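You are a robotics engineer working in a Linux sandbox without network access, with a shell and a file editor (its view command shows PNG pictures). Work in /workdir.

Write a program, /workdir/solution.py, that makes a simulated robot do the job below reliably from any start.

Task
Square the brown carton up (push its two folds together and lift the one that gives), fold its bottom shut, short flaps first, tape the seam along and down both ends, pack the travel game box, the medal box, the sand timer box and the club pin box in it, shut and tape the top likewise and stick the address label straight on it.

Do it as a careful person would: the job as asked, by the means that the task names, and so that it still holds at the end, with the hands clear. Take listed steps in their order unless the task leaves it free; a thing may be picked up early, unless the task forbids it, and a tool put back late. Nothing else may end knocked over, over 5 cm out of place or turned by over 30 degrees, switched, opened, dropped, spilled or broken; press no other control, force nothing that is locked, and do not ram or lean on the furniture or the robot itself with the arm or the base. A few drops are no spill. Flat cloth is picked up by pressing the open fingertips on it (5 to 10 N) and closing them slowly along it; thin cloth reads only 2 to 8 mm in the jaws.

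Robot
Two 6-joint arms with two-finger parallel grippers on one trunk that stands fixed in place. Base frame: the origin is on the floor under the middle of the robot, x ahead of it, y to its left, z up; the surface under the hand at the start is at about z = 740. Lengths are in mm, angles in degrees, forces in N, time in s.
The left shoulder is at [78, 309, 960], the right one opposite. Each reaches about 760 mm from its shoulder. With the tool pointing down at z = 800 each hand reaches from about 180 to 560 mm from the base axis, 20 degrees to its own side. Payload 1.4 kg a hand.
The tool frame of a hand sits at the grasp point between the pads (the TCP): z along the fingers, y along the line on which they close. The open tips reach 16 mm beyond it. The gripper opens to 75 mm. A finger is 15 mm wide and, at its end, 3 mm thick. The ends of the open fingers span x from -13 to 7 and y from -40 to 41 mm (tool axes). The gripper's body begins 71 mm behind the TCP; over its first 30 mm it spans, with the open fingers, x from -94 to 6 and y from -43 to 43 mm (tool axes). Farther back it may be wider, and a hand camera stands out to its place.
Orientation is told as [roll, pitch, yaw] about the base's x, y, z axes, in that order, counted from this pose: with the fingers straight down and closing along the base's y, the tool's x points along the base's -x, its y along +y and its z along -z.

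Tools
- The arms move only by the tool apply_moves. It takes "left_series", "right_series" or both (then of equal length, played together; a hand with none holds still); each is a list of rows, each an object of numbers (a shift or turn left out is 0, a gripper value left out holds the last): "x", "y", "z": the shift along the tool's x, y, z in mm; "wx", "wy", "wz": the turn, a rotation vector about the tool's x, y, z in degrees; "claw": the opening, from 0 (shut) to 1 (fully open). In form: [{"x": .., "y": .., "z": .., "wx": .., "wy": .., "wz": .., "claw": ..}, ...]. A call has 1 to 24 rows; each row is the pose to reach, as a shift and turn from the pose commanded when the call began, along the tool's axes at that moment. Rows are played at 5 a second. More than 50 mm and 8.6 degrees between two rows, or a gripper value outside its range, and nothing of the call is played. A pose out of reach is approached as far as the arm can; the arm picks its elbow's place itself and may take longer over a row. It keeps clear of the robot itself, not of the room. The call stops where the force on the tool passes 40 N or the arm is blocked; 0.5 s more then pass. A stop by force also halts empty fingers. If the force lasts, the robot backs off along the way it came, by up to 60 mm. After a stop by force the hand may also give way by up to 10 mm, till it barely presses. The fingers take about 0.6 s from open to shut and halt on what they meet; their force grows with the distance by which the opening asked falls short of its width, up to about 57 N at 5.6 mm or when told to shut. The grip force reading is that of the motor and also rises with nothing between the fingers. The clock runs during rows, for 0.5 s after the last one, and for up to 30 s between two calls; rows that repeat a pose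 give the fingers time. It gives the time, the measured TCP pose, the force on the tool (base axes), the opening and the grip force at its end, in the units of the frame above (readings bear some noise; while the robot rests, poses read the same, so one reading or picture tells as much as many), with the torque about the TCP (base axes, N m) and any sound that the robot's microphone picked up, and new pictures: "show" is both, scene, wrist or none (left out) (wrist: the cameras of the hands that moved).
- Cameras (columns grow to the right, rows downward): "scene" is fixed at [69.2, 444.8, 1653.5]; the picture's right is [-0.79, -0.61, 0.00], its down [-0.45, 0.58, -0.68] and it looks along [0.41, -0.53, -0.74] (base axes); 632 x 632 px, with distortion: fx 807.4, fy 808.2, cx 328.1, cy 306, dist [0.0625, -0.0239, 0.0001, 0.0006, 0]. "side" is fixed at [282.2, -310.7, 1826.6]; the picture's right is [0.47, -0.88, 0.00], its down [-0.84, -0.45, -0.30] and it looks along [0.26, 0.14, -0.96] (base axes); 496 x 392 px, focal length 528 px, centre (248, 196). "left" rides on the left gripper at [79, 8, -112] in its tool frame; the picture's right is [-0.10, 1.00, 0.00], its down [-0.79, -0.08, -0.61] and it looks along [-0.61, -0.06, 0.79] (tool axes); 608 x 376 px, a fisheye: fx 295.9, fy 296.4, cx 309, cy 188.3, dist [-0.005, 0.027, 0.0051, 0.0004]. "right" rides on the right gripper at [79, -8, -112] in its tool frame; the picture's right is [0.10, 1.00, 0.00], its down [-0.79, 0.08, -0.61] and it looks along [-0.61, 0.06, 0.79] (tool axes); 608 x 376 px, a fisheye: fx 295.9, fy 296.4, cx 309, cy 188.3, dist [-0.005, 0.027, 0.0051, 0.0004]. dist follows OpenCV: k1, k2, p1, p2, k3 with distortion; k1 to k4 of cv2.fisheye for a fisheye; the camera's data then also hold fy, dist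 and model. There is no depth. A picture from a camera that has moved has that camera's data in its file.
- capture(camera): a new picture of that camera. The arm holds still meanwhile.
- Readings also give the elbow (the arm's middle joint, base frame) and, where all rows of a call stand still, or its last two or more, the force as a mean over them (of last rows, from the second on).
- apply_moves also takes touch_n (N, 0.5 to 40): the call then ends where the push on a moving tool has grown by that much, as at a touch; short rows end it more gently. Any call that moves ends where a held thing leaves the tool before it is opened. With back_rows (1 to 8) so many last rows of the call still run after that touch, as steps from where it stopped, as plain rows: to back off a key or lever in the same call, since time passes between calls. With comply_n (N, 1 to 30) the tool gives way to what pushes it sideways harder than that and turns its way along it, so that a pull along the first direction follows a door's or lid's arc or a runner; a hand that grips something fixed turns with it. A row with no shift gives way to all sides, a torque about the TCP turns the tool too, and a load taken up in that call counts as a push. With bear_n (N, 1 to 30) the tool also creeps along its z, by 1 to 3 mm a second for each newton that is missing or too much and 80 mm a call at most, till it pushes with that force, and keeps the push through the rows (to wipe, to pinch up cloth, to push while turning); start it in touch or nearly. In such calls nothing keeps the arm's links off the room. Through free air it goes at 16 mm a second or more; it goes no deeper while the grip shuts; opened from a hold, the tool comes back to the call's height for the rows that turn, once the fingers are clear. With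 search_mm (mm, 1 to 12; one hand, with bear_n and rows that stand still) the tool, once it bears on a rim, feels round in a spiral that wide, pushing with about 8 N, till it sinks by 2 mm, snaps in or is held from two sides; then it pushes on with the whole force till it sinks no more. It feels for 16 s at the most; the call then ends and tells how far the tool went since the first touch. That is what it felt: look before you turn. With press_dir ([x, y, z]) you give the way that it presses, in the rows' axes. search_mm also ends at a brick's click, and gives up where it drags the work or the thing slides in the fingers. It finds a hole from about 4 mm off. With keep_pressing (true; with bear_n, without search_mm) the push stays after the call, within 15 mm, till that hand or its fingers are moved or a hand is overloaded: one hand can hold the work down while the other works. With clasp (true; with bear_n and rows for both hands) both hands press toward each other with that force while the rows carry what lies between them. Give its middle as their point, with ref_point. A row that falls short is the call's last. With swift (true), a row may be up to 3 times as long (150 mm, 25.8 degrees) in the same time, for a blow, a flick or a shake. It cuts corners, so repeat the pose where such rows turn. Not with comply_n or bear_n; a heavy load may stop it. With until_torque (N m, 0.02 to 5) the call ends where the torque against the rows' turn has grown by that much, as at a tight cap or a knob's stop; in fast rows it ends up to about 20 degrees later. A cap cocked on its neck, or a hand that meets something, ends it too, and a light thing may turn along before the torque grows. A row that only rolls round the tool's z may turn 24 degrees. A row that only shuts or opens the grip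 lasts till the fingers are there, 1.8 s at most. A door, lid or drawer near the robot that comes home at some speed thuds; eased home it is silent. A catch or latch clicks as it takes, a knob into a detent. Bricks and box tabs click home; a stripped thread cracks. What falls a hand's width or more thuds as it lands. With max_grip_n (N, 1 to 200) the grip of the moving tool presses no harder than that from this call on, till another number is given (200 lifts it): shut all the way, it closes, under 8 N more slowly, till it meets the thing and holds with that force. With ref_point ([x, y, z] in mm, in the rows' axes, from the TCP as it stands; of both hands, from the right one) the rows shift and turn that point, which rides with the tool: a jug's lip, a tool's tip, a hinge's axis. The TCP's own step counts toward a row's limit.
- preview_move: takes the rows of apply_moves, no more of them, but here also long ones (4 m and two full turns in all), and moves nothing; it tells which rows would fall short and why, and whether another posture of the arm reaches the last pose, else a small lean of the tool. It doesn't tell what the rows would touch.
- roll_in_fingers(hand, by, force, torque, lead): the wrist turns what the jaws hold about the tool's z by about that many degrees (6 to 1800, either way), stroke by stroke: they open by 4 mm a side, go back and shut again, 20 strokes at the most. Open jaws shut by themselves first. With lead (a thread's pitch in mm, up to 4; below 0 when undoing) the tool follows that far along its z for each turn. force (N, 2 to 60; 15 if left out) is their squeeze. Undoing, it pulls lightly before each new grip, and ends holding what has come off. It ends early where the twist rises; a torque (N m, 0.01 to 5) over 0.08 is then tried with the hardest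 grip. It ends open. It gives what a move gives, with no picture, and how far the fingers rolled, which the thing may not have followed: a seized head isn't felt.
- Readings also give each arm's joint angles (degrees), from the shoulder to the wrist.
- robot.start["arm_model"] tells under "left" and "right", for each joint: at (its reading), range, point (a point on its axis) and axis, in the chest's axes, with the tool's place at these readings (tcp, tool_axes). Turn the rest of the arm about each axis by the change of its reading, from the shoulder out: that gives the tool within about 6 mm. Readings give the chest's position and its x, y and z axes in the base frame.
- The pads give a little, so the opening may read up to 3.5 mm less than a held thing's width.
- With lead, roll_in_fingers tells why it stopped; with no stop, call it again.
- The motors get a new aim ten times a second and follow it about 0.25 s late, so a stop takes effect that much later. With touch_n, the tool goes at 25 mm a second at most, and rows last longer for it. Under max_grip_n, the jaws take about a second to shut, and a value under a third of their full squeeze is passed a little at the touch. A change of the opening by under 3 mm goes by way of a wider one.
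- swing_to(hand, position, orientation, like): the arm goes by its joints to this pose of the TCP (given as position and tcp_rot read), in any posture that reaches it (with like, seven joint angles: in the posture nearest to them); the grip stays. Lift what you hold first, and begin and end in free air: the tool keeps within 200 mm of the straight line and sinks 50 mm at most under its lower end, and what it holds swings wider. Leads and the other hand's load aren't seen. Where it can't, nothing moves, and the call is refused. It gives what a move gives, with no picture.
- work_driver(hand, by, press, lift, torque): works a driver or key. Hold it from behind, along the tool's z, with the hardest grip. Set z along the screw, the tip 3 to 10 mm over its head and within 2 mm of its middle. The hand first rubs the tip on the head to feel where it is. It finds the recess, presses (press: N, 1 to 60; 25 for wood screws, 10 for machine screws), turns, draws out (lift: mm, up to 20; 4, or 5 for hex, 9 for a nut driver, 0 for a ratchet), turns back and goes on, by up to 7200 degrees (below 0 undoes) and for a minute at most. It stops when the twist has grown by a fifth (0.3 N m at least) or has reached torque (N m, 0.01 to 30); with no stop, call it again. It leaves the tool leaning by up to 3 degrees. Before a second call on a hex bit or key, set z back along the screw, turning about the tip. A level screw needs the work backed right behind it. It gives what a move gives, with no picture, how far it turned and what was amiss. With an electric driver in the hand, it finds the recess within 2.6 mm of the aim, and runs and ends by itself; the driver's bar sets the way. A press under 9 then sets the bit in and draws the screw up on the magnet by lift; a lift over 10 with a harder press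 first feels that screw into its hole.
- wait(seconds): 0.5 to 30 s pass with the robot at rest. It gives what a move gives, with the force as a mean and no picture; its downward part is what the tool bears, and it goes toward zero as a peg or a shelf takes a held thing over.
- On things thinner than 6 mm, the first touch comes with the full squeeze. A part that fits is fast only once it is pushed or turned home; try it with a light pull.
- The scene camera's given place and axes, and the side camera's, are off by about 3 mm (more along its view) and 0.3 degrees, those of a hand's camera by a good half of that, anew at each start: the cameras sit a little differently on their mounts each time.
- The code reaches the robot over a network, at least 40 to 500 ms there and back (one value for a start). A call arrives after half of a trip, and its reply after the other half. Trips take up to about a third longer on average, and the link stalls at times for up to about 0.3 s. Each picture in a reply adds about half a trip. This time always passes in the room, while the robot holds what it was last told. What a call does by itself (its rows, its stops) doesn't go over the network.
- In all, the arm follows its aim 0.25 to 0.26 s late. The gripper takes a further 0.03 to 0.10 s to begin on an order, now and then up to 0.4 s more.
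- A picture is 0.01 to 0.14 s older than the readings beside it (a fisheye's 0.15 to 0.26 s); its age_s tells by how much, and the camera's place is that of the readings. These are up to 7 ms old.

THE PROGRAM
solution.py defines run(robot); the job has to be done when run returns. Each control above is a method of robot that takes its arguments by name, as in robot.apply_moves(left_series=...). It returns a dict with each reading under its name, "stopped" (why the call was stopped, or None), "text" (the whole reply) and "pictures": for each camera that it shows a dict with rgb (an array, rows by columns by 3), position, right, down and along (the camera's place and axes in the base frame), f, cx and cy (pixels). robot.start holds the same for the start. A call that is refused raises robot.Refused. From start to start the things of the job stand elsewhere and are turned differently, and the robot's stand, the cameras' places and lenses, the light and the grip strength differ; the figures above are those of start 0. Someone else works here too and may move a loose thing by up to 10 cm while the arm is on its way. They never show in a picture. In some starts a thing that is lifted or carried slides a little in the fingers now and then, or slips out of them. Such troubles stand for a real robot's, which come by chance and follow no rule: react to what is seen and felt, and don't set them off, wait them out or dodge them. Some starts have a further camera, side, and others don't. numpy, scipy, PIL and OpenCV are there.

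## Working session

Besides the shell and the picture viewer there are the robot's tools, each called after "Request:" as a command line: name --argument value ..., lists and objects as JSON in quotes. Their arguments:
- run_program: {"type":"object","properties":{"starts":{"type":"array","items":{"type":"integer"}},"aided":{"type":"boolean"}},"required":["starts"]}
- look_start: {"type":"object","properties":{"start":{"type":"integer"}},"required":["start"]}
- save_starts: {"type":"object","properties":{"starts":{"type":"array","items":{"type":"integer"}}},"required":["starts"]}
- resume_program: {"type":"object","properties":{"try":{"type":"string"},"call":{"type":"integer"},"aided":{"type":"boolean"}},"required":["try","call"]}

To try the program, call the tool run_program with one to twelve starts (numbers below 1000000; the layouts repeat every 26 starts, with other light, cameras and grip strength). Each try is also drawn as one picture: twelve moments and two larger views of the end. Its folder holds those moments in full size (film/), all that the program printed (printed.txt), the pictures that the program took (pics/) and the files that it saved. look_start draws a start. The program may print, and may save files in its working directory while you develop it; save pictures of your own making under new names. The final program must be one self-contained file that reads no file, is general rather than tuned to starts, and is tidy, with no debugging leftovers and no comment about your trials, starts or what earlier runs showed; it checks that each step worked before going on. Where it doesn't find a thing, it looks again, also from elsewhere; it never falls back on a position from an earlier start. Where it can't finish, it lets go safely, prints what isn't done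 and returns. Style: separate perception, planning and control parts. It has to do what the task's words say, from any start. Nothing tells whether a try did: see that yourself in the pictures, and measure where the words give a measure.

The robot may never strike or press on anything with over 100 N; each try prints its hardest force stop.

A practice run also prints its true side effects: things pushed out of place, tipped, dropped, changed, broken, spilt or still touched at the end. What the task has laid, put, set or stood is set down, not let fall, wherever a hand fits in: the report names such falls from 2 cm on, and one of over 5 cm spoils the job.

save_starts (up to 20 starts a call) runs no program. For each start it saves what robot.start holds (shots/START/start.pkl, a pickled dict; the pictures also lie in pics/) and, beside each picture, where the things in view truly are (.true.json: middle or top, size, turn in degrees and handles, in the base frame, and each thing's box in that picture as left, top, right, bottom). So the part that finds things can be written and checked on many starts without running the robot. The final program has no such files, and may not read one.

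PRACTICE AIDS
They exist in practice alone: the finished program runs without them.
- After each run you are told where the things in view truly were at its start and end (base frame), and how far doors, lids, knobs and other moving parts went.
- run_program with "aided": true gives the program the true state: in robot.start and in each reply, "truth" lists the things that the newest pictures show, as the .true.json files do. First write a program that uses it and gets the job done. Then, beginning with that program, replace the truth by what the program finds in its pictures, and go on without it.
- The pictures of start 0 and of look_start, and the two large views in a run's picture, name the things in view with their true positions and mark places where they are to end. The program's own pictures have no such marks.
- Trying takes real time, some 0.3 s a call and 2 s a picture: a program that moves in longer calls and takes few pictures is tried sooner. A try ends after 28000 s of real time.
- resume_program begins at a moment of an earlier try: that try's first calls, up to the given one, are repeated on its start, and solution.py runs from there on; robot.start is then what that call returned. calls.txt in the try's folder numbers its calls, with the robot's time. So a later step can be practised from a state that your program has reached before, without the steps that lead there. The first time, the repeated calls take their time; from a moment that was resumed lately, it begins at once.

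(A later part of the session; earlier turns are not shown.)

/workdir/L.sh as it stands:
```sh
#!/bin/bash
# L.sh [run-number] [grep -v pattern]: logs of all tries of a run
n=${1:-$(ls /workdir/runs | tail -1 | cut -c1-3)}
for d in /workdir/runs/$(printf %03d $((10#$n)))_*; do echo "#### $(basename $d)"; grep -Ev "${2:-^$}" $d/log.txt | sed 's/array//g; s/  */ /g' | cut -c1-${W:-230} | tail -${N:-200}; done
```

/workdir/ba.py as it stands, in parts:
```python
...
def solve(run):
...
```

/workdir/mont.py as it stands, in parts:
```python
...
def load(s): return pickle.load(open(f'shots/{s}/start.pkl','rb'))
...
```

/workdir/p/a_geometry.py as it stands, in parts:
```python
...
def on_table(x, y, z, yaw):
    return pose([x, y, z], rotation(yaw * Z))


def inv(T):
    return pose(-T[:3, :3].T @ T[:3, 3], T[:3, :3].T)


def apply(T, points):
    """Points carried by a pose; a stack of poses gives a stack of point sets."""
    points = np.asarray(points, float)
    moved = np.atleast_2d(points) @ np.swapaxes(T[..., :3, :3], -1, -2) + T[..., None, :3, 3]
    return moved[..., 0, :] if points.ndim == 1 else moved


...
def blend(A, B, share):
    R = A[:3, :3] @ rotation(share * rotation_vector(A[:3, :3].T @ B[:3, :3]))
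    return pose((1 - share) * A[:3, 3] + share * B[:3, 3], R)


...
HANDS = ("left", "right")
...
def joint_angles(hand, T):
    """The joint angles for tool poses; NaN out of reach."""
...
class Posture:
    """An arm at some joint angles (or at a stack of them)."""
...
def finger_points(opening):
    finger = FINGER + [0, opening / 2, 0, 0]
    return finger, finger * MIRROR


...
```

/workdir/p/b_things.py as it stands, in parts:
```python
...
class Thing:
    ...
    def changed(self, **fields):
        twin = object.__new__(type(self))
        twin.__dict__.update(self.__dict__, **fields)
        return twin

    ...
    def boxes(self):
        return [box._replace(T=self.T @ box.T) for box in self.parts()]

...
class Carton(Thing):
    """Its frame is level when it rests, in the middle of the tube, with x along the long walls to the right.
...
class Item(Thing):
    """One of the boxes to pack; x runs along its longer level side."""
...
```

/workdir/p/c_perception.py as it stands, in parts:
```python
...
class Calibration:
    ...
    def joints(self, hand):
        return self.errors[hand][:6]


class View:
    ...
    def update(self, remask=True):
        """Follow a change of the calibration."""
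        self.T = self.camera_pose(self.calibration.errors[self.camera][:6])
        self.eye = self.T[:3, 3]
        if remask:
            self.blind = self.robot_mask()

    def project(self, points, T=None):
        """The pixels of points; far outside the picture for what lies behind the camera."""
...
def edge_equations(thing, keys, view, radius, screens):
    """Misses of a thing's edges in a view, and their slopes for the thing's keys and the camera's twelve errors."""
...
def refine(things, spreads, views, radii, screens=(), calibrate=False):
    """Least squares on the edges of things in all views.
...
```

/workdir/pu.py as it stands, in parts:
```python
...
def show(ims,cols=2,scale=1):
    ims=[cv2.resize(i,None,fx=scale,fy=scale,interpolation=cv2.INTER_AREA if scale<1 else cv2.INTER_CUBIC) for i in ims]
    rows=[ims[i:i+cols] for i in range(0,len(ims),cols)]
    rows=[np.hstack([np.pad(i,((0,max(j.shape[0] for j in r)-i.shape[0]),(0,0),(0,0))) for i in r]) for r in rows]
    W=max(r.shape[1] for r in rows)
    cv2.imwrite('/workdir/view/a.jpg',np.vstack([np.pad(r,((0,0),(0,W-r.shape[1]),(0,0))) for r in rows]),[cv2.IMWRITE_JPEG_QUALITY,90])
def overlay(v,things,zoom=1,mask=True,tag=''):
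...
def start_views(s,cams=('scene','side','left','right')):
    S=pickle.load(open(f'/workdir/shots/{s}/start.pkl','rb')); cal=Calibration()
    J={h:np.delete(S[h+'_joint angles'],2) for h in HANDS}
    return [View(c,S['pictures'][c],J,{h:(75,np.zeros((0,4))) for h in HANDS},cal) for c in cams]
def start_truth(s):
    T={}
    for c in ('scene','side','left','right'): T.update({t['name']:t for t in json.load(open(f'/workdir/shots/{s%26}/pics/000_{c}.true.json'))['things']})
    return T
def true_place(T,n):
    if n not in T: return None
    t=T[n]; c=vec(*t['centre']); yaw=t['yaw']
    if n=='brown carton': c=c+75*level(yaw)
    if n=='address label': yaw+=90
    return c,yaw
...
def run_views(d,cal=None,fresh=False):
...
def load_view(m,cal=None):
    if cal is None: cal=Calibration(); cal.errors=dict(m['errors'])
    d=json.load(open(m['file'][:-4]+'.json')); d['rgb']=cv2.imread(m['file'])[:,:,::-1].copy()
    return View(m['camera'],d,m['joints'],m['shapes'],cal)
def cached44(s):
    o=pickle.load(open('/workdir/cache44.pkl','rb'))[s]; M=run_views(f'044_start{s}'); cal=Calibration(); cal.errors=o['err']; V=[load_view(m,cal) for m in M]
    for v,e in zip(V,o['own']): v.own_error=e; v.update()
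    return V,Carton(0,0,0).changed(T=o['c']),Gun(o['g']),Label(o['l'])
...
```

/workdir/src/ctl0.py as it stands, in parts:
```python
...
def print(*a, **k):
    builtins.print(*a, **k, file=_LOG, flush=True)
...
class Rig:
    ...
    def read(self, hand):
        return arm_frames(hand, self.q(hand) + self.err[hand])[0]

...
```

Request:
run_program --starts '[26,27,30,33]' --aided true

```text
start 26: the program ran to its end; ended at 103 s after 49 calls; force stops 0; side effects: prize carton left is still touched; picture: runs/045_start26/film.png
truly, at the start (base frame, mm): brown carton middle [536.0, -223.0, 742.0], turned -92.0 degrees; travel game box middle [557.0, 184.0, 757.0], turned -33.0 degrees; brown carton inside top [491.0, -222.0, 818.0], turned -92.0 degrees; medal box middle [729.0, -43.0, 753.0], turned 168.0 degrees; sand timer box middle [401.0, 115.0, 757.0], turned 119.0 degrees; club pin box middle [562.0, 51.0, 752.0], turned 130.0 degrees; address label middle [676.0, 70.0, 815.0], turned -90.0 degrees; brown carton left bottom flap middle [452.0, -186.0, 748.0], turned to 0.0 degrees (shut 90.0, open 0.0); brown carton front bottom flap middle [447.0, -221.0, 742.0], turned to 0.0 degrees (shut 90.0, open 0.0); brown carton back bottom flap middle [442.0, -370.0, 751.0], turned to 0.0 degrees (shut 90.0, open 0.0); brown carton left wall middle [537.0, -188.0, 748.0], turned to 2.0 degrees (shut 90.0, open 0.0); brown carton right bottom flap middle [445.0, -406.0, 744.0], turned to -0.0 degrees (shut 90.0, open 0.0); brown carton back wall middle [531.0, -373.0, 751.0], turned to 178.0 degrees (shut 90.0, open 0.0); brown carton left top flap middle [622.0, -191.0, 748.0], turned to 0.0 degrees (shut 90.0, open 0.0);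 brown carton front top flap middle [624.0, -226.0, 742.0], turned to 0.0 degrees (shut 90.0, open 0.0); brown carton back top flap middle [620.0, -376.0, 751.0], turned to 0.0 degrees (shut 90.0, open 0.0)
truly, at the end (base frame, mm): brown carton middle [535.0, -222.0, 742.0], turned -92.0 degrees; travel game box middle [557.0, 184.0, 757.0], turned -33.0 degrees; brown carton inside top [490.0, -220.0, 818.0], turned -92.0 degrees; medal box middle [729.0, -43.0, 753.0], turned 168.0 degrees; sand timer box middle [401.0, 115.0, 757.0], turned 119.0 degrees; club pin box middle [562.0, 51.0, 752.0], turned 130.0 degrees; address label middle [676.0, 70.0, 815.0], turned -90.0 degrees; brown carton right wall middle [529.0, -407.0, 744.0], turned to 2.0 degrees (shut 90.0, open 0.0); brown carton left wall middle [536.0, -187.0, 748.0], turned to 2.0 degrees (shut 90.0, open 0.0); brown carton back wall middle [530.0, -372.0, 751.0], turned to 178.0 degrees (shut 90.0, open 0.0); red tape gun middle [564.0, -586.0, 769.0], turned 10.0 degrees; brown carton left bottom flap middle [451.0, -184.0, 748.0], turned to 0.0 degrees (shut 90.0, open 0.0); brown carton right bottom flap middle [444.0, -404.0, 744.0], turned to -0.1 degrees (shut 90.0, open 0.0); brown carton left top flap middle [621.0, -189.0, 748.0], turned to 0.0 degrees (shut 90.0, open 0.0); brown carton back top flap middle [619.0, -375.0, 751.0], turned to 0.1 degrees (shut 90.0, open 0.0); brown carton back bottom flap middle [441.0, -369.0, 751.0], turned to 0.1 degrees (shut 90.0, open 0.0)
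truly, parts that move: brown carton left bottom flap turns from 90 (shut) to 0 (open) degrees: 0 at the start, 0 to 0 on the way, 0 at the end; brown carton front bottom flap turns from 90 (shut) to 0 (open) degrees: 0 at the start, 0 to 0 on the way, 0 at the end; brown carton back bottom flap turns from 90 (shut) to 0 (open) degrees: 0 at the start, 0 to 0.1 on the way, 0.1 at the end; brown carton left wall turns from 90 (shut) to 0 (open) degrees: 2 at the start, 2 to 2 on the way, 2 at the end; brown carton right bottom flap turns from 90 (shut) to 0 (open) degrees: -0 at the start, -0.1 to -0 on the way, -0.1 at the end; brown carton back wall turns from 90 (shut) to 0 (open) degrees: 178 at the start, 178 to 178 on the way, 178 at the end; brown carton left top flap turns from 90 (shut) to 0 (open) degrees: 0 at the start, 0 to 0 on the way, 0 at the end; brown carton front top flap turns from 90 (shut) to 0 (open) degrees: 0 at the start, 0 to 0 on the way, 0 at the end
FAILED square the carton up

start 27: the program ran to its end; ended at 158 s after 68 calls; force stops 0; side effects: none; picture: runs/045_start27/film.png
truly, at the start (base frame, mm): brown carton middle [360.0, -188.0, 742.0], turned -89.0 degrees; travel game box middle [500.0, 101.0, 757.0], turned -171.0 degrees; brown carton inside top [316.0, -189.0, 818.0], turned -89.0 degrees; medal box middle [473.0, 218.0, 753.0], turned -105.0 degrees; sand timer box middle [291.0, 223.0, 757.0], turned 99.0 degrees; club pin box middle [322.0, 82.0, 752.0], turned -174.0 degrees; address label middle [611.0, 100.0, 815.0], turned -88.0 degrees; brown carton left wall middle [360.0, -153.0, 748.0], turned to 2.0 degrees (shut 90.0, open 0.0); brown carton left bottom flap middle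 [275.0, -155.0, 748.0], turned to 0.0 degrees (shut 90.0, open 0.0); brown carton left top flap middle [445.0, -151.0, 748.0], turned to 0.0 degrees (shut 90.0, open 0.0); brown carton front bottom flap middle [272.0, -190.0, 742.0], turned to 0.0 degrees (shut 90.0, open 0.0); brown carton front top flap middle [449.0, -186.0, 742.0], turned to 0.0 degrees (shut 90.0, open 0.0); brown carton back wall middle [364.0, -338.0, 751.0], turned to 178.0 degrees (shut 90.0, open 0.0); brown carton back bottom flap middle [275.0, -340.0, 751.0], turned to 0.0 degrees (shut 90.0, open 0.0); brown carton back top flap middle [453.0, -335.0, 751.0], turned to 0.0 degrees (shut 90.0, open 0.0); label feeder middle [646.0, 101.0, 777.0], turned -88.0 degrees
truly, at the end (base frame, mm): brown carton middle [364.0, -181.0, 866.0], turned -37.0 degrees; travel game box middle [500.0, 101.0, 757.0], turned -171.0 degrees; brown carton inside top [410.0, -120.0, 911.0], turned -37.0 degrees; medal box middle [473.0, 218.0, 753.0], turned -105.0 degrees; sand timer box middle [291.0, 223.0, 757.0], turned 99.0 degrees; club pin box middle [322.0, 82.0, 752.0], turned -174.0 degrees; address label middle [611.0, 100.0, 815.0], turned -88.0 degrees; brown carton left bottom flap middle [344.0, -81.0, 951.0], turned to -0.0 degrees (shut 90.0, open 0.0); brown carton left wall middle [344.0, -81.0, 866.0], turned to 61.4 degrees (shut 90.0, open 0.0); brown carton front bottom flap middle [364.0, -181.0, 955.0], turned to 0.2 degrees (shut 90.0, open 0.0); brown carton left top flap middle [344.0, -81.0, 782.0], turned to -0.0 degrees (shut 90.0, open 0.0); brown carton back bottom flap middle [503.0, -115.0, 955.0], turned to 0.0 degrees (shut 90.0, open 0.0); brown carton back wall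 middle [503.0, -115.0, 866.0], turned to 118.6 degrees (shut 90.0, open 0.0); brown carton front top flap middle [364.0, -182.0, 778.0], turned to -0.4 degrees (shut 90.0, open 0.0); brown carton right bottom flap middle [522.0, -216.0, 951.0], turned to -0.0 degrees (shut 90.0, open 0.0); brown carton back top flap middle [502.0, -116.0, 778.0], turned to 0.4 degrees (shut 90.0, open 0.0)
truly, parts that move: brown carton left wall turns from 90 (shut) to 0 (open) degrees: 2 at the start, 2 to 129.6 on the way, 61.4 at the end; brown carton left bottom flap turns from 90 (shut) to 0 (open) degrees: 0 at the start, 0 to 0 on the way, -0 at the end; brown carton left top flap turns from 90 (shut) to 0 (open) degrees: 0 at the start, 0 to 0 on the way, -0 at the end; brown carton front bottom flap turns from 90 (shut) to 0 (open) degrees: 0 at the start, 0 to 0.2 on the way, 0.2 at the end; brown carton front top flap turns from 90 (shut) to 0 (open) degrees: 0 at the start, -0.4 to 0 on the way, -0.4 at the end; brown carton back wall turns from 90 (shut) to 0 (open) degrees: 178 at the start, 50.4 to 178 on the way, 118.6 at the end; brown carton back bottom flap turns from 90 (shut) to 0 (open) degrees: 0 at the start, 0 to 0 on the way, 0 at the end; brown carton back top flap turns from 90 (shut) to 0 (open) degrees: 0 at the start, 0 to 0.4 on the way, 0.4 at the end
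all done 68 157.4

start 30: the program ran to its end; ended at 160 s after 114 calls; force stops 0; side effects: none; picture: runs/045_start30/film.png
truly, at the start (base frame, mm): brown carton middle [421.0, -206.0, 742.0], turned -9.0 degrees; travel game box middle [501.0, 105.0, 757.0], turned -81.0 degrees; brown carton inside top [414.0, -250.0, 818.0], turned -9.0 degrees; medal box middle [407.0, 8.0, 753.0], turned -93.0 degrees; sand timer box middle [375.0, 100.0, 757.0], turned -91.0 degrees; club pin box middle [328.0, -12.0, 752.0], turned -16.0 degrees; address label middle [589.0, 47.0, 815.0], turned -87.0 degrees; brown carton left wall middle [387.0, -200.0, 748.0], turned to 2.0 degrees (shut 90.0, open 0.0); brown carton left bottom flap middle [373.0, -284.0, 748.0], turned to 0.0 degrees (shut 90.0, open 0.0); brown carton front bottom flap middle [407.0, -293.0, 742.0], turned to 0.0 degrees (shut 90.0, open 0.0); brown carton left top flap middle [400.0, -116.0, 748.0], turned to 0.0 degrees (shut 90.0, open 0.0); brown carton front top flap middle [436.0, -118.0, 742.0], turned to 0.0 degrees (shut 90.0, open 0.0); brown carton back wall middle [569.0, -230.0, 751.0], turned to 178.0 degrees (shut 90.0, open 0.0); brown carton back bottom flap middle [555.0, -317.0, 751.0], turned to 0.0 degrees (shut 90.0, open 0.0); brown carton back top flap middle [584.0, -142.0, 751.0], turned to 0.0 degrees (shut 90.0, open 0.0); brown carton right top flap middle [618.0, -152.0, 744.0], turned to -0.0 degrees (shut 90.0, open 0.0)
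truly, at the end (base frame, mm): brown carton middle [442.0, -163.0, 742.0], turned -49.0 degrees; travel game box middle [399.0, 205.0, 757.0], turned -30.0 degrees; brown carton inside top [408.0, -192.0, 818.0], turned -49.0 degrees; medal box middle [501.0, 158.0, 753.0], turned -120.0 degrees; sand timer box middle [329.0, 129.0, 757.0], turned -60.0 degrees; club pin box middle [278.0, 232.0, 752.0], turned -89.0 degrees; address label middle [589.0, 47.0, 815.0], turned -87.0 degrees; brown carton back bottom flap middle [472.0, -335.0, 751.0], turned to 0.5 degrees (shut 90.0, open 0.0); brown carton back wall middle [539.0, -277.0, 751.0], turned to 178.0 degrees (shut 90.0, open 0.0); brown carton left wall middle [419.0, -136.0, 748.0], turned to 2.0 degrees (shut 90.0, open 0.0); brown carton front bottom flap middle [374.0, -221.0, 742.0], turned to 0.0 degrees (shut 90.0, open 0.0); brown carton left bottom flap middle [355.0, -192.0, 748.0], turned to 0.0 degrees (shut 90.0, open 0.0); brown carton left top flap middle [484.0, -81.0, 748.0], turned to 0.4 degrees (shut 90.0, open 0.0); brown carton front top flap middle [509.0, -105.0, 742.0], turned to 0.0 degrees (shut 90.0, open 0.0); brown carton back top flap middle [607.0, -219.0, 751.0], turned to 0.5 degrees (shut 90.0, open 0.0); label feeder middle [624.0, 49.0, 777.0], turned -87.0 degrees
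truly, parts that move: brown carton left wall turns from 90 (shut) to 0 (open) degrees: 2 at the start, 2 to 2 on the way, 2 at the end; brown carton left bottom flap turns from 90 (shut) to 0 (open) degrees: 0 at the start, 0 to 0 on the way, 0 at the end; brown carton front bottom flap turns from 90 (shut) to 0 (open) degrees: 0 at the start, 0 to 0 on the way, 0 at the end; brown carton left top flap turns from 90 (shut) to 0 (open) degrees: 0 at the start, 0 to 0.4 on the way, 0.4 at the end; brown carton front top flap turns from 90 (shut) to 0 (open) degrees: 0 at the start, 0 to 0 on the way, 0 at the end; brown carton back wall turns from 90 (shut) to 0 (open) degrees: 178 at the start, 178 to 178 on the way, 178 at the end; brown carton back bottom flap turns from 90 (shut) to 0 (open) degrees: 0 at the start, 0 to 0.5 on the way, 0.5 at the end; brown carton back top flap turns from 90 (shut) to 0 (open) degrees: 0 at the start, 0 to 0.5 on the way, 0.5 at the end
FAILED square the carton up

start 33: the program ran to its end; ended at 92 s after 47 calls; force stops 0; side effects: none; picture: runs/045_start33/film.png
truly, at the start (base frame, mm): brown carton middle [408.0, -119.0, 742.0], turned -88.0 degrees; travel game box middle [480.0, 95.0, 757.0], turned 79.0 degrees; brown carton inside top [364.0, -121.0, 818.0], turned -88.0 degrees; medal box middle [358.0, 73.0, 753.0], turned 84.0 degrees; sand timer box middle [367.0, 286.0, 757.0], turned 18.0 degrees; club pin box middle [350.0, 208.0, 752.0], turned -100.0 degrees; address label middle [570.0, 241.0, 815.0], turned -104.0 degrees; brown carton left bottom flap middle [322.0, -87.0, 748.0], turned to 0.0 degrees (shut 90.0, open 0.0); brown carton front bottom flap middle [319.0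, -123.0, 742.0], turned to 0.0 degrees (shut 90.0, open 0.0); brown carton left wall middle [407.0, -84.0, 748.0], turned to 2.0 degrees (shut 90.0, open 0.0); brown carton back bottom flap middle [325.0, -273.0, 751.0], turned to 0.0 degrees (shut 90.0, open 0.0); brown carton back wall middle [414.0, -269.0, 751.0], turned to 178.0 degrees (shut 90.0, open 0.0); brown carton left top flap middle [492.0, -81.0, 748.0], turned to 0.0 degrees (shut 90.0, open 0.0); brown carton right bottom flap middle [331.0, -307.0, 744.0], turned to -0.0 degrees (shut 90.0, open 0.0); brown carton front top flap middle [497.0, -116.0, 742.0], turned to 0.0 degrees (shut 90.0, open 0.0); brown carton right wall middle [416.0, -304.0, 744.0], turned to 2.0 degrees (shut 90.0, open 0.0)
truly, at the end (base frame, mm): brown carton middle [408.0, -119.0, 742.0], turned -88.0 degrees; travel game box middle [451.0, 229.0, 757.0], turned 59.0 degrees; brown carton inside top [364.0, -121.0, 818.0], turned -88.0 degrees; medal box middle [358.0, 73.0, 753.0], turned 84.0 degrees; sand timer box middle [367.0, 286.0, 757.0], turned 18.0 degrees; club pin box middle [350.0, 208.0, 752.0], turned -100.0 degrees; address label middle [570.0, 241.0, 815.0], turned -104.0 degrees; brown carton left bottom flap middle [322.0, -87.0, 748.0], turned to 0.0 degrees (shut 90.0, open 0.0); brown carton left wall middle [407.0, -84.0, 748.0], turned to 2.0 degrees (shut 90.0, open 0.0); brown carton front bottom flap middle [319.0, -123.0, 742.0], turned to 0.0 degrees (shut 90.0, open 0.0); brown carton left top flap middle [492.0, -81.0, 748.0], turned to 0.0 degrees (shut 90.0, open 0.0); brown carton back bottom flap middle [325.0, -273.0, 751.0], turned to 0.0 degrees (shut 90.0, open 0.0); brown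 carton front top flap middle [497.0, -116.0, 742.0], turned to 0.0 degrees (shut 90.0, open 0.0); brown carton right bottom flap middle [331.0, -307.0, 744.0], turned to -0.0 degrees (shut 90.0, open 0.0); brown carton back wall middle [414.0, -269.0, 751.0], turned to 178.0 degrees (shut 90.0, open 0.0); brown carton right wall middle [416.0, -304.0, 744.0], turned to 2.0 degrees (shut 90.0, open 0.0)
truly, parts that move: brown carton left bottom flap turns from 90 (shut) to 0 (open) degrees: 0 at the start, 0 to 0 on the way, 0 at the end; brown carton front bottom flap turns from 90 (shut) to 0 (open) degrees: 0 at the start, 0 to 0 on the way, 0 at the end; brown carton left wall turns from 90 (shut) to 0 (open) degrees: 2 at the start, 2 to 2 on the way, 2 at the end; brown carton back bottom flap turns from 90 (shut) to 0 (open) degrees: 0 at the start, 0 to 0 on the way, 0 at the end; brown carton back wall turns from 90 (shut) to 0 (open) degrees: 178 at the start, 178 to 178 on the way, 178 at the end; brown carton left top flap turns from 90 (shut) to 0 (open) degrees: 0 at the start, 0 to 0 on the way, 0 at the end; brown carton right bottom flap turns from 90 (shut) to 0 (open) degrees: -0 at the start, -0 to -0 on the way, -0 at the end; brown carton front top flap turns from 90 (shut) to 0 (open) degrees: 0 at the start, 0 to 0 on the way, 0 at the end
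FAILED make room
```

```bash
cd /workdir; ./L.sh 45 '^\[3[0-9]\] (carton|tape|addr|trav|medal|sand|club) |^  File|^    |^Trace'
```

```text
#### 045_start26
[0] == 0 find the things t=0
[25] carton (([ 532.9, -302.4, 746.1]), -92.1)
[25] tape gun (([ 561. , -588.6, 769. ]), 9.4)
[25] address label (([677.3, 66.7, 813.3]), -0.8)
[25] travel game box (([559.5, 179.5, 757. ]), 145.9)
[25] medal box (([727.6, -48.2, 753. ]), 168.2)
[25] sand timer box (([404.6, 111.2, 757. ]), 119.3)
[25] club pin box (([564.3, 43.5, 752. ]), 130.8)
[25] edge 340.0 walls [865, 865, 865, 830, 830, 830, 830, 835, 835, 870] [ 0.7 0.8 0.3 -2.2 1.4 1.6] [-1.3 -0.1 -0. 0.4 -0.9 1.6]
[25] done, cpu 12
[25] == 1 make room t=52
[25] place [ 430. -170. 865.] -57.00000000000001 flat [ 532.9 -302.4 746.1] -90.0
[30] locate r16 [ 530.8 -305. 746.1] -92.6 support 0.93/333 tint 1.00 []
[30] truth [ 533.5 -298. 746.5] -92.0 fbf0 ftf0 kbf0 ktf0 kw178 lbf0 ltf0 lw2 rbf0 rtf0 rw2
[32] slide {'left': ([ 1.7, -0.5, 3.6]), 'right': ([ 4.6, 0. , -3.1])}
[36] locate r16 [ 531.4 -303.4 746.1] -91.8 support 0.94/338 tint 1.00 []
[36] locate r16 [ 530.8 -304.9 746.1] -92.5 support 0.93/336 tint 1.00 []
[36] truth [ 533.5 -298. 746.5] -92.0 fbf0 kbf0 ktf0 kw178 lbf0 ltf0 lw2 rtf0 rw2
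[36] done, cpu 2
[36] == 2 square the carton up t=78
[41] locate r16 [ 532.6 -302.8 746.1] -91.7 support 0.86/219 tint 1.00 []
[41] truth [ 533.5 -298. 746.5] -92.0 kbf0 ktf0 kw178 lbf0 ltf0 lw2 rbf0 rtf0 rw2
[44] rise {'left': np.float64(-6.733526441056483), 'right': np.float64(-0.19848588016554913)}
[47] square (2,) (([ 4.6, 5. , -2.5]), ([ 0.3, -11.6, -2.6])) (([ 0.8, -13.5, -0.2]), ([ 0.1, 10. , -0.3]))
[48] square (5,) (([ 5.9, 7.6, -3.2]), ([ -0.4, -15.5, -1.8])) (([ 1.2, -15.2, 3. ]), ([-0.1, 14.7, 0. ]))
[49] TEXT ['stopped in row 2 (left hand): the arm was blocked (hand on something outside); the commanded pose is now the measured one']
[49] FAILED d: [both[hand] for both in series] for hand in HANDS}, step=8)
<run_path>.Stopped: stopped in row 2 (left hand): the arm was blocked (hand on something outside); the commanded pose is now the measured one

#### 045_start27
[0] == 0 find the things t=0
[25] carton (([ 365.2, -267.1, 746.1]), -88.9)
[25] tape gun (([ 523. , -596.2, 769. ]), 16.5)
[25] address label (([611.8, 94.8, 812.6]), 1.9)
[25] travel game box (([503.5, 95. , 757. ]), 8.2)
[25] medal box (([475.3, 210.4, 753. ]), 76.4)
[25] sand timer box (([296.5, 216.4, 757. ]), 98.9)
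[25] club pin box (([326.7, 77.4, 752. ]), 4.8)
[25] edge 250.0 walls [870, 800, 750, 745, 745, 740, 725, 720, 720, 715, 715, 715, 875] [ 0.1 0.9 -0.2 -2.4 -0.9 3.2] [-0.6 0.2 0. -1.3 0.6 0.2]
[25] done, cpu 12
[25] == 1 make room t=46
[25] place [ 410. -170. 865.] -57.00000000000001 flat [ 365.2 -267.1 746.1] -88.90593890376014
[25] done, cpu 1
[25] == 2 square the carton up t=46
[30] locate r16 [ 361.1 -270.4 746.1] -88.0 support 0.94/243 tint 1.00 []
[30] truth [ 362. -263. 746.5] -89.0 fbf0 ftf0 kbf0 ktf0 kw178 lbf0 ltf0 lw2 rbf0 rw2
[33] rise {'left': np.float64(-5.1480131570142476), 'right': np.float64(-2.611212732920876)}
[36] square (2,) (([-1.4, 3.2, -2.4]), ([ 0.4, -11. , -2.2])) (([ 2.7, -13.9, -0.2]), ([-0.7, 9.6, -0.5]))
[37] square (5,) (([-0.9, 4.4, -2.4]), ([ 0.5, -15.3, -1.7])) (([ 2.6, -16. , 1.2]), ([-1. , 14.2, -0.2]))
[38] square (8,) (([-1.3, 6.3, -3.5]), ([ 0.6, -19.8, -1.1])) (([ 2.3, -16.9, 1.3]), ([-1.3, 19.1, -1.1]))
[39] square (12, 20) (([-1.4, 3.7, -2.1]), ([ 0.5, -14.7, -2.1])) (([ 0.2, -9.7, 4.1]), ([-1.1, 14.2, 0.4]))
[40] square (30, 40, 50) (([-1.1, 1.7, -0.5]), ([ 0.1, -5.8, -2.9])) (([-4.8, 18.3, -3.4]), ([-0.3, 10.6, -3.2]))
[41] square (60, 70, 80, 90) (([-1.1, -1.6, -0.4]), ([ 0. , -4.4, -3.4])) (([-0.6, -7.4, 0.8]), ([ 0.1, 2. , -5.4]))
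[42] square (100,) (([-1.4, -2.6, 0.7]), ([-0.2, -0.6, -3.5])) (([-1.7, 2.8, -0.3]), ([-0.2, 1.5, -4.1]))
[44] over [-0.6 2.9 -0.7] [ 0.2 1.5 -2. ]
[52] locate r16 [ 362.9 -187.5 818.3] -89.4 support 0.83/435 tint 1.00 [90]
[52] locate r16 [ 362.9 -187.5 818.3] -89.4 support 0.83/435 tint 1.00 [90]
[52] truth [ 360. -177. 818.5] -89.0 fbf0 kbf0 ktf0 kw96 lbf0 ltf0 lw84 rbf0 rtf0 rw84
[52] done, cpu 3
[52] == 3 stand it bottom up t=125
[58] locate r16 [ 361.6 -179.2 818.3] -91.1 support 0.67/334 tint 1.00 []
[58] locate r135 [ 362. -180.5 818.3] -91.0 support 0.65/330 tint 1.00 []
[58] truth [ 360. -177. 818.5] -89.0 fbf0 kbf0 kw96 lbf0 ltf0 lw84 rbf0 rtf0 rw84
[60] clasp (([ 0.3, 4.3, -5.1]), ([ 0.4, -4.7, -0. ])) (([-0.7, -2.5, -2.9]), ([-0.1, 4.5, 0.2]))
[62] down (([-13. , 6.3, -17.8]), ([ 0.7, -0.8, -1.1])) (([ 11.6, -16.6, -10.3]), ([-0.6, 0.6, -0.6]))
[68] locate r16 [ 419.1 -164.2 865. ] -47.9 support 0.55/465 tint 1.00 [81]
[68] locate r16 [ 369.4 -204.4 816.9] -82.5 support 0.26/401 tint 0.95 [78]
[68] locate r16 [ 426.1 -155.6 816.9] -66.8 support 0.28/412 tint 1.00 [101]
[68] locate r135 [ 435.2 -147.4 865. ] -37.9 support 0.73/480 tint 1.00 [68]
[68] locate r135 [ 371. -193. 816.9] -102.7 support 0.25/468 tint 0.93 [77]
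[68] locate r135 [ 407.7 -126. 816.9] -86.5 support 0.32/384 tint 0.99 [102]
[68] truth [ 433.5 -148. 866. ] -37.0 fbf0 ftf0 kbf0 ktf0 kw119 lbf0 ltf0 lw61 rbf0
[68] done, cpu 6
#### 045_start30
[0] == 0 find the things t=0
[25] carton (([ 500.3, -220.4, 746.1]), -9.2)
[25] tape gun (([ 607.9, -595.7, 769. ]), 9.0)
[25] address label (([591.6, 44.6, 812.2]), 3.4)
[25] travel game box (([503.6, 99.5, 757. ]), 99.2)
[25] medal box (([410.1, 3.7, 753. ]), 86.7)
[25] sand timer box (([379.1, 94.5, 757. ]), 89.9)
[25] club pin box (([332.8, -16.6, 752. ]), 164.0)
[25] edge 250.0 walls [850, 800, 800, 800, 765, 740, 735, 735, 725, 725, 725, 755] [-0.7 1.1 -0.2 -2.1 -2.5 -0.4] [-0.4 -1.1 2.5 -4.3 -0.9 -0.3]
[25] done, cpu 12
[25] == 1 make room t=45
[25] place [ 410. -170. 865.] -57.00000000000001 flat [ 500.3 -220.4 746.1] -59.99999999999999
[28] locate r16 [508.4 102. 757. ] 99.5 support 0.65/136 tint 0.79 []
[28] locate r135 [512.3 108.6 757. ] 106.7 support 0.57/115 tint 0.78 []
[28] truth ['[501.0, 105.0, 757.0] -81.0']
[30] pick miss [-0.1 -0. -0.4]
[31] width 51.7 52.0
[34] held: turn 0 shift 0.0,8.0 support 1.00/83
[34] truth ['[402.0, 202.0, 800.0] -30.0'] seen (([410.6, 198.6, 792.4]), ([ 0. , -0.2, -8.9, 1. ]), ([-0.6, 0.4, 0.4]))
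[37] put miss [ 4.2 -1.3 4.5]
[42] locate r16 [400.2 205.9 757. ] 150.2 support 0.64/75 tint 0.85 []
[42] locate r135 [400.3 205.9 757. ] 150.1 support 0.65/75 tint 0.85 []
[42] truth ['[399.0, 205.0, 757.0] -30.0']
[45] locate r16 [410.4 8. 753. ] 87.9 support 0.81/94 tint 0.91 []
[45] truth ['[407.0, 8.0, 753.0] -93.0']
[47] pick miss [-0.2 0.1 0.2]
[48] width 49.2 50.0
[51] held: turn 0 shift -8.0,8.0 support 0.98/53
[51] truth ['[502.0, 147.0, 803.0] -120.0'] seen (([506.8, 142. , 791.8]), ([ 7. , -0. , -6.8, 1. ]), ([-0.8, 0.2, 0. ]))
[54] put miss [ 6.2 -3.4 6.9]
[59] locate r16 [505.7 156.6 753. ] 60.2 support 0.72/94 tint 0.88 []
[59] truth ['[501.0, 158.0, 753.0] -120.0']
[62] locate r16 [379.3 99.3 757. ] 90.7 support 0.79/103 tint 0.95 []
[62] truth ['[375.0, 100.0, 757.0] -91.0']
[66] pick miss [-0. 0.6 -2.7]
[67] width 32.7 34.0
[70] held: turn -16 shift 0.0,20.0 support 0.89/55
[70] truth ['[331.0, 126.0, 802.0] -62.0'] seen (([338.9, 120.9, 782.8]), ([ -4.6, -0.7, -20.6, 1. ]), ([-0.2, 15.1, -0.5]))
[72] put miss [-1.4 2.2 4.8]
[77] locate r16 [332.3 128.2 757. ] 120.0 support 0.93/80 tint 0.93 []
[77] truth ['[329.0, 129.0, 757.0] -60.0']
[80] locate r16 [331. -18.1 752. ] 164.7 support 0.59/63 tint 0.88 []
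[80] locate r135 [329.8 -13.6 752. ] 173.9 support 0.71/66 tint 0.84 []
[80] truth ['[328.0, -12.0, 752.0] -16.0']
[85] pick miss [-0.7 0.7 -4.1]
[86] width 39.0 40.0
[89] held: turn 0 shift -4.0,12.0 support 1.00/46
[89] truth ['[279.0, 228.0, 794.0] -88.0'] seen (([283.7, 221.7, 786. ]), ([ 4.3, 1. , -11.2, 1. ]), ([-0.5, 0.2, 1.3]))
[94] put miss [ 3.1 -1.2 3.6]
[99] locate r16 [281.6 228.4 752. ] 90.8 support 0.79/58 tint 1.00 []
[99] truth ['[278.0, 232.0, 752.0] -89.0']
[104] locate r16 [ 502.3 -219.9 746.1] -9.1 support 0.93/483 tint 1.00 []
[104] truth [ 495. -218. 746.5] -9.0 fbf0 ftf0 kbf0 ktf0 kw178 lbf0 ltf0 lw2 rtf0
[106] slide {'left': ([-1.6, -4.6, 5.7]), 'right': ([-4.4, 0.2, 1.3])}
[107] slide {'left': ([ 2.9, -2.6, 5.9]), 'right': ([0.6, 2.3, 1.5])}
[108] slide {'left': ([-1. , -3.1, 7.1]), 'right': ([0.8, 1. , 1.2])}
[109] slide {'left': ([-4.3, 0.3, 5.9]), 'right': ([1.5, 0.1, 1.3])}
[113] locate r16 [ 493.8 -221.5 746.1] -49.2 support 0.94/411 tint 0.99 []
[113] locate r16 [ 519.5 -237.3 746.1] -21.0 support 0.28/483 tint 0.99 []
[113] truth [ 490.5 -220. 746.5] -49.0 fbf0 ftf0 kbf0 ktf0 kw178 lbf0 ltf0 lw2 rtf0
[113] done, cpu 7
[113] == 2 square the carton up t=155
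[114] FAILED proach(CARTON, {hand: plan.aim(hand, self.carton, skew).off(14 * outward[hand] + 40 * Z) for hand in HANDS},
<run_path>.Trouble: a place is out of the right arm's reach

#### 045_start33
[0] == 0 find the things t=0
[25] carton (([ 408.8, -196. , 746.1]), -87.6)
[25] tape gun (([ 517.5, -468.9, 769. ]), 13.1)
[25] address label (([565. , 238.3, 814.1]), -14.7)
[25] travel game box (([475.4, 92. , 757. ]), 78.7)
[25] medal box (([356.5, 71.7, 753. ]), 83.5)
[25] sand timer box (([365.1, 280.6, 757. ]), 18.8)
[25] club pin box (([349.8, 204.7, 752. ]), 80.3)
[25] edge 245.0 walls [860, 785, 715, 645, 635, 635, 630, 630, 625, 625, 625, 625, 625, 680, 730] [ 0.1 1.3 -0.2 -2.2 -0.9 -1.4] [ 0.4 -0.1 0.4 0.4 1.5 -1.5]
[25] done, cpu 12
[25] == 1 make room t=52
[25] place [ 410. -170. 865.] -57.00000000000001 flat [ 408.8 -196. 746.1] -80.0
[28] locate r16 [485.9 89.7 757. ] 78.9 support 0.75/95 tint 0.44 []
[28] truth ['[480.0, 95.0, 757.0] 79.0']
[30] pick miss [-0.7 0. -0.7]
[31] width 51.8 52.0
[34] held: turn 0 shift 0.0,4.0 support 1.00/83
[34] truth ['[452.0, 227.0, 802.0] 60.0'] seen (([458.4, 225. , 793.2]), ([-0.1, -1. , -5.2, 1. ]), ([-0. , 1.8, 0.7]))
[39] put miss [4.4 0.2 3. ]
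[44] locate r16 [459.4 223.3 757. ] 59.3 support 0.67/88 tint 0.68 []
[44] locate r135 [459.4 223.4 757. ] 59.2 support 0.68/88 tint 0.68 []
[44] truth ['[451.0, 229.0, 757.0] 59.0']
[47] locate r16 [360.5 71. 753. ] 84.3 support 0.67/84 tint 0.91 []
[47] locate r135 [366.6 70.8 753. ] 100.7 support 0.70/80 tint 0.71 []
[47] truth ['[358.0, 73.0, 753.0] 84.0']
[47] FAILED e step()
<run_path>.Trouble: the medal box has moved
```

```bash
cd /workdir; cat > t_cal.py <<'EOF'
exec(open('pu.py').read())
print([ (np.round(pickle.load(open(f'shots/{s}/start.pkl','rb'))['chest position'],1)) for s in (0,1,4,7,10)])
out=[]
for s in (26,27,30,33,36,47,48,51):
    V,c,g,l=cached44(s); T=start_truth(s)
    p=true_place(T,'brown carton'); things=[Carton(p[0][0],p[0][1],p[1])]+[Item(n,on_table(*true_place(T,n)[0],true_place(T,n)[1])) for n in Item.SIZES]
    d=c.centre-things[0].centre
    # walk the things from the estimated frame to the true one
    est=[t.changed(T=c.T@inv(things[0].T)@t.T) for t in things]
    tight={'x':.4,'y':.4,'rz':.3}
    cal=V[0].calibration
    for sh in (0,.35,.7,1,1):
        cur=[a.changed(T=blend(a.T,b.T,sh)) for a,b in zip(est,things)]
        cur=refine(cur,[tight]*5,V,(5,4,3),calibrate=True)
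    print(s,'d',d[:2],*[f"{h[0]} {cal.errors[h][:6]} m{cal.errors[h][6:9]}" for h in HANDS])
    # free fit of every wrist view
    for i,v in enumerate(V):
        if v.camera not in HANDS: continue
        for r in (4,3,3,3):
            E=[edge_equations(t,[],v,r,[b for o in cur if o is not t for b in o.boxes()]) for t in cur]
            m=np.concatenate([e[0] for e in E]); J=np.vstack([e[2] for e in E])[:,6:]; k=np.isfinite(m); m,J=m[k],J[k]; st=np.zeros(6)
            for _ in range(4):
                w=1/(1+(m-J@st)**2)**2; st=np.linalg.solve((J.T*w)@J+np.diag([.02]*3+[.5]*3),(J.T*w)@m)
            v.own_error=v.own_error+st; v.update(False)
        tool=v.T@inv(v.mount); q=joint_angles(v.camera,tool)
        out.append(dict(s=s,i=i,h=v.camera,q=v.joints[v.camera],dq=q-v.joints[v.camera],T=v.T,mount=v.mount,n=len(m),rms=np.median(np.abs(m-J@st)),info=(J.T*w)@J))
pickle.dump(out,open('cal_study.pkl','wb'))
np.set_printoptions(precision=2)
for h in HANDS:
    for i in sorted({o['i'] for o in out if o['h']==h}):
        R=np.array([o['dq']-np.mean([p['dq'] for p in out if p['s']==o['s'] and p['h']==h],0) for o in out if o['h']==h and o['i']==i])
        print(h,i,'mean',R.mean(0),'sd',R.std(0),np.mean([o['rms'] for o in out if o['h']==h and o['i']==i]).round(2))
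    print(h,'mean over starts',np.mean([o['dq'] for o in out if o['h']==h],0))
EOF
OMP_NUM_THREADS=1 timeout 500 python3 t_cal.py
```

```text
[array([ -0.1,   0.2, 960. ]), array([ -0. ,  -0.1, 959.8]), array([ -0.,   0., 960.]), array([  0.1,  -0. , 959.9]), array([ -0.1,  -0. , 960. ])]
26 d [-0.4 -4.6] l [ 0.4  0.1 -0.1 -0.7  1.6  1.8] m[ 0.4  0.3 -2.6] r [-0.7 -0.5  0.5  0.2 -0.9  1.5] m[ 1.1  0.2 -1.3]
27 d [ 4.1 -4.3] l [ 0.1  0.1 -0.3 -1.1 -0.5  3.4] m[ 0.5  0.3 -3.9] r [ 0.  -0.4  0.4 -1.2  0.5  0.6] m[-0.6  1.  -1. ]
30 d [ 5.2 -2.5] l [-0.7 -0.3  0.4 -1.4 -2.2 -0.3] m[ 1.6  0.6 -3. ] r [-0.3 -0.7  1.4 -2.9 -1.3 -0.3] m[-0.3  1.5 -1.3]
33 d [-1.6 -2.5] l [-0.   1.  -0.7 -1.1 -0.7 -1.6] m[ 0.1  0.9 -2.2] r [ 0.4  0.2  0.1  0.2  1.5 -1.3] m[ 0.9 -0.9  0.5]
36 d [ 1.5 -3.8] l [ 1.   0.2 -0.2 -1.1  2.7  3.8] m[ 1.6  0.5 -2. ] r [ 0.8 -0.2  0.3 -1.   1.4 -1.3] m[-0.3 -0.7 -1.5]
47 d [9.4 4.1] l [-1.   1.7 -1.1  2.7 -0.6 -4.1] m[0.8 0.3 0.2] r [ 0.3  0.3 -0.3 -2.3 -0.2 -0.4] m[-1.8  1.4 -4.3]
48 d [-1.1 -0.7] l [ 0.5  0.2 -0.2 -1.7 -0.5 -1.1] m[-0.4  2.3 -2.8] r [-0.5 -0.3  0.4  0.2 -0.9 -0.6] m[ 1.3 -0.5 -0.7]
51 d [-4.7 -4.1] l [-1.2  1.1 -0.7  0.3 -2.5 -2. ] m[ 1.1  0.7 -0.9] r [-0.2  0.1  0.2  0.4 -0.  -1. ] m[ 2.1 -0.2  1.1]
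left 2 mean [ 0.04 -0.31 -0.24 -0.44 -0.36  0.82] sd [0.64 0.62 0.71 0.49 0.32 0.68] 0.41
left 4 mean [-2.21  0.45 -1.53  2.94 -0.46 -3.42] sd [1.05 0.69 0.92 1.25 0.56 1.99] 0.34
left 5 mean [ 0.3   0.    1.75 -2.03  0.31  0.39] sd [0.62 0.37 1.33 1.36 0.45 0.71] 0.4
left 6 mean [ 0.39  0.08  0.28 -0.76 -0.06  0.6 ] sd [0.38 0.39 0.43 0.61 0.5  0.52] 0.4
left 7 mean [ 1.48 -0.23 -0.26  0.29  0.57  1.62] sd [1.16 0.63 0.74 0.86 0.7  1.17] 0.42
left mean over starts [-0.01 -0.83 -0.04  0.71  0.38 -0.46]
right 3 mean [ 0.25  0.19 -0.46  0.12  0.2   0.2 ] sd [0.74 0.88 0.88 0.31 0.39 0.86] 0.39
right 8 mean [-0.22 -0.12 -0.24  0.48 -0.13 -0.25] sd [0.39 0.48 0.7  0.62 0.15 0.55] 0.31
right 9 mean [-0.73  0.69 -0.75  0.6  -0.31 -0.73] sd [0.47 0.83 0.58 0.61 0.36 0.62] 0.43
right 10 mean [ 0.32 -0.61  1.81 -1.6   0.12  0.4 ] sd [0.23 0.88 2.06 1.77 0.42 0.29] 0.3
right 11 mean [ 0.39 -0.14 -0.36  0.4   0.11  0.37] sd [1.19 0.77 0.98 1.13 0.26 1.69] 0.42
right mean over starts [-0.22 -1.02  1.02 -0.76 -0.17 -0.5 ]
```

```bash
cd /workdir; cat > t_h.py <<'EOF'
exec(open('pu.py').read())
M=run_views('045_start30'); ims=[]
for m in M:
    if m['n'] in (28,34,51,70):
        v=load_view(m); T=m['truth']; th=[Item(n,on_table(*true_place(T,n)[0],true_place(T,n)[1])) for n in Item.SIZES if n in T]
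        im=overlay(v,th,mask=False,tag=m['n'])
        tool=Posture(v.camera,v.joints[v.camera]+v.calibration.joints(v.camera)).tool
        for f in finger_points(v.shapes[v.camera][0]):
            for u in v.project(apply(tool,f[:,:3])): cv2.circle(im,(int(u[0]),int(u[1])),2,(0,255,255),-1)
        ims.append(im[60:,120:500])
show(ims,2,1.5)
EOF
OMP_NUM_THREADS=1 timeout 500 python3 t_h.py
```

```text
(no output)
```

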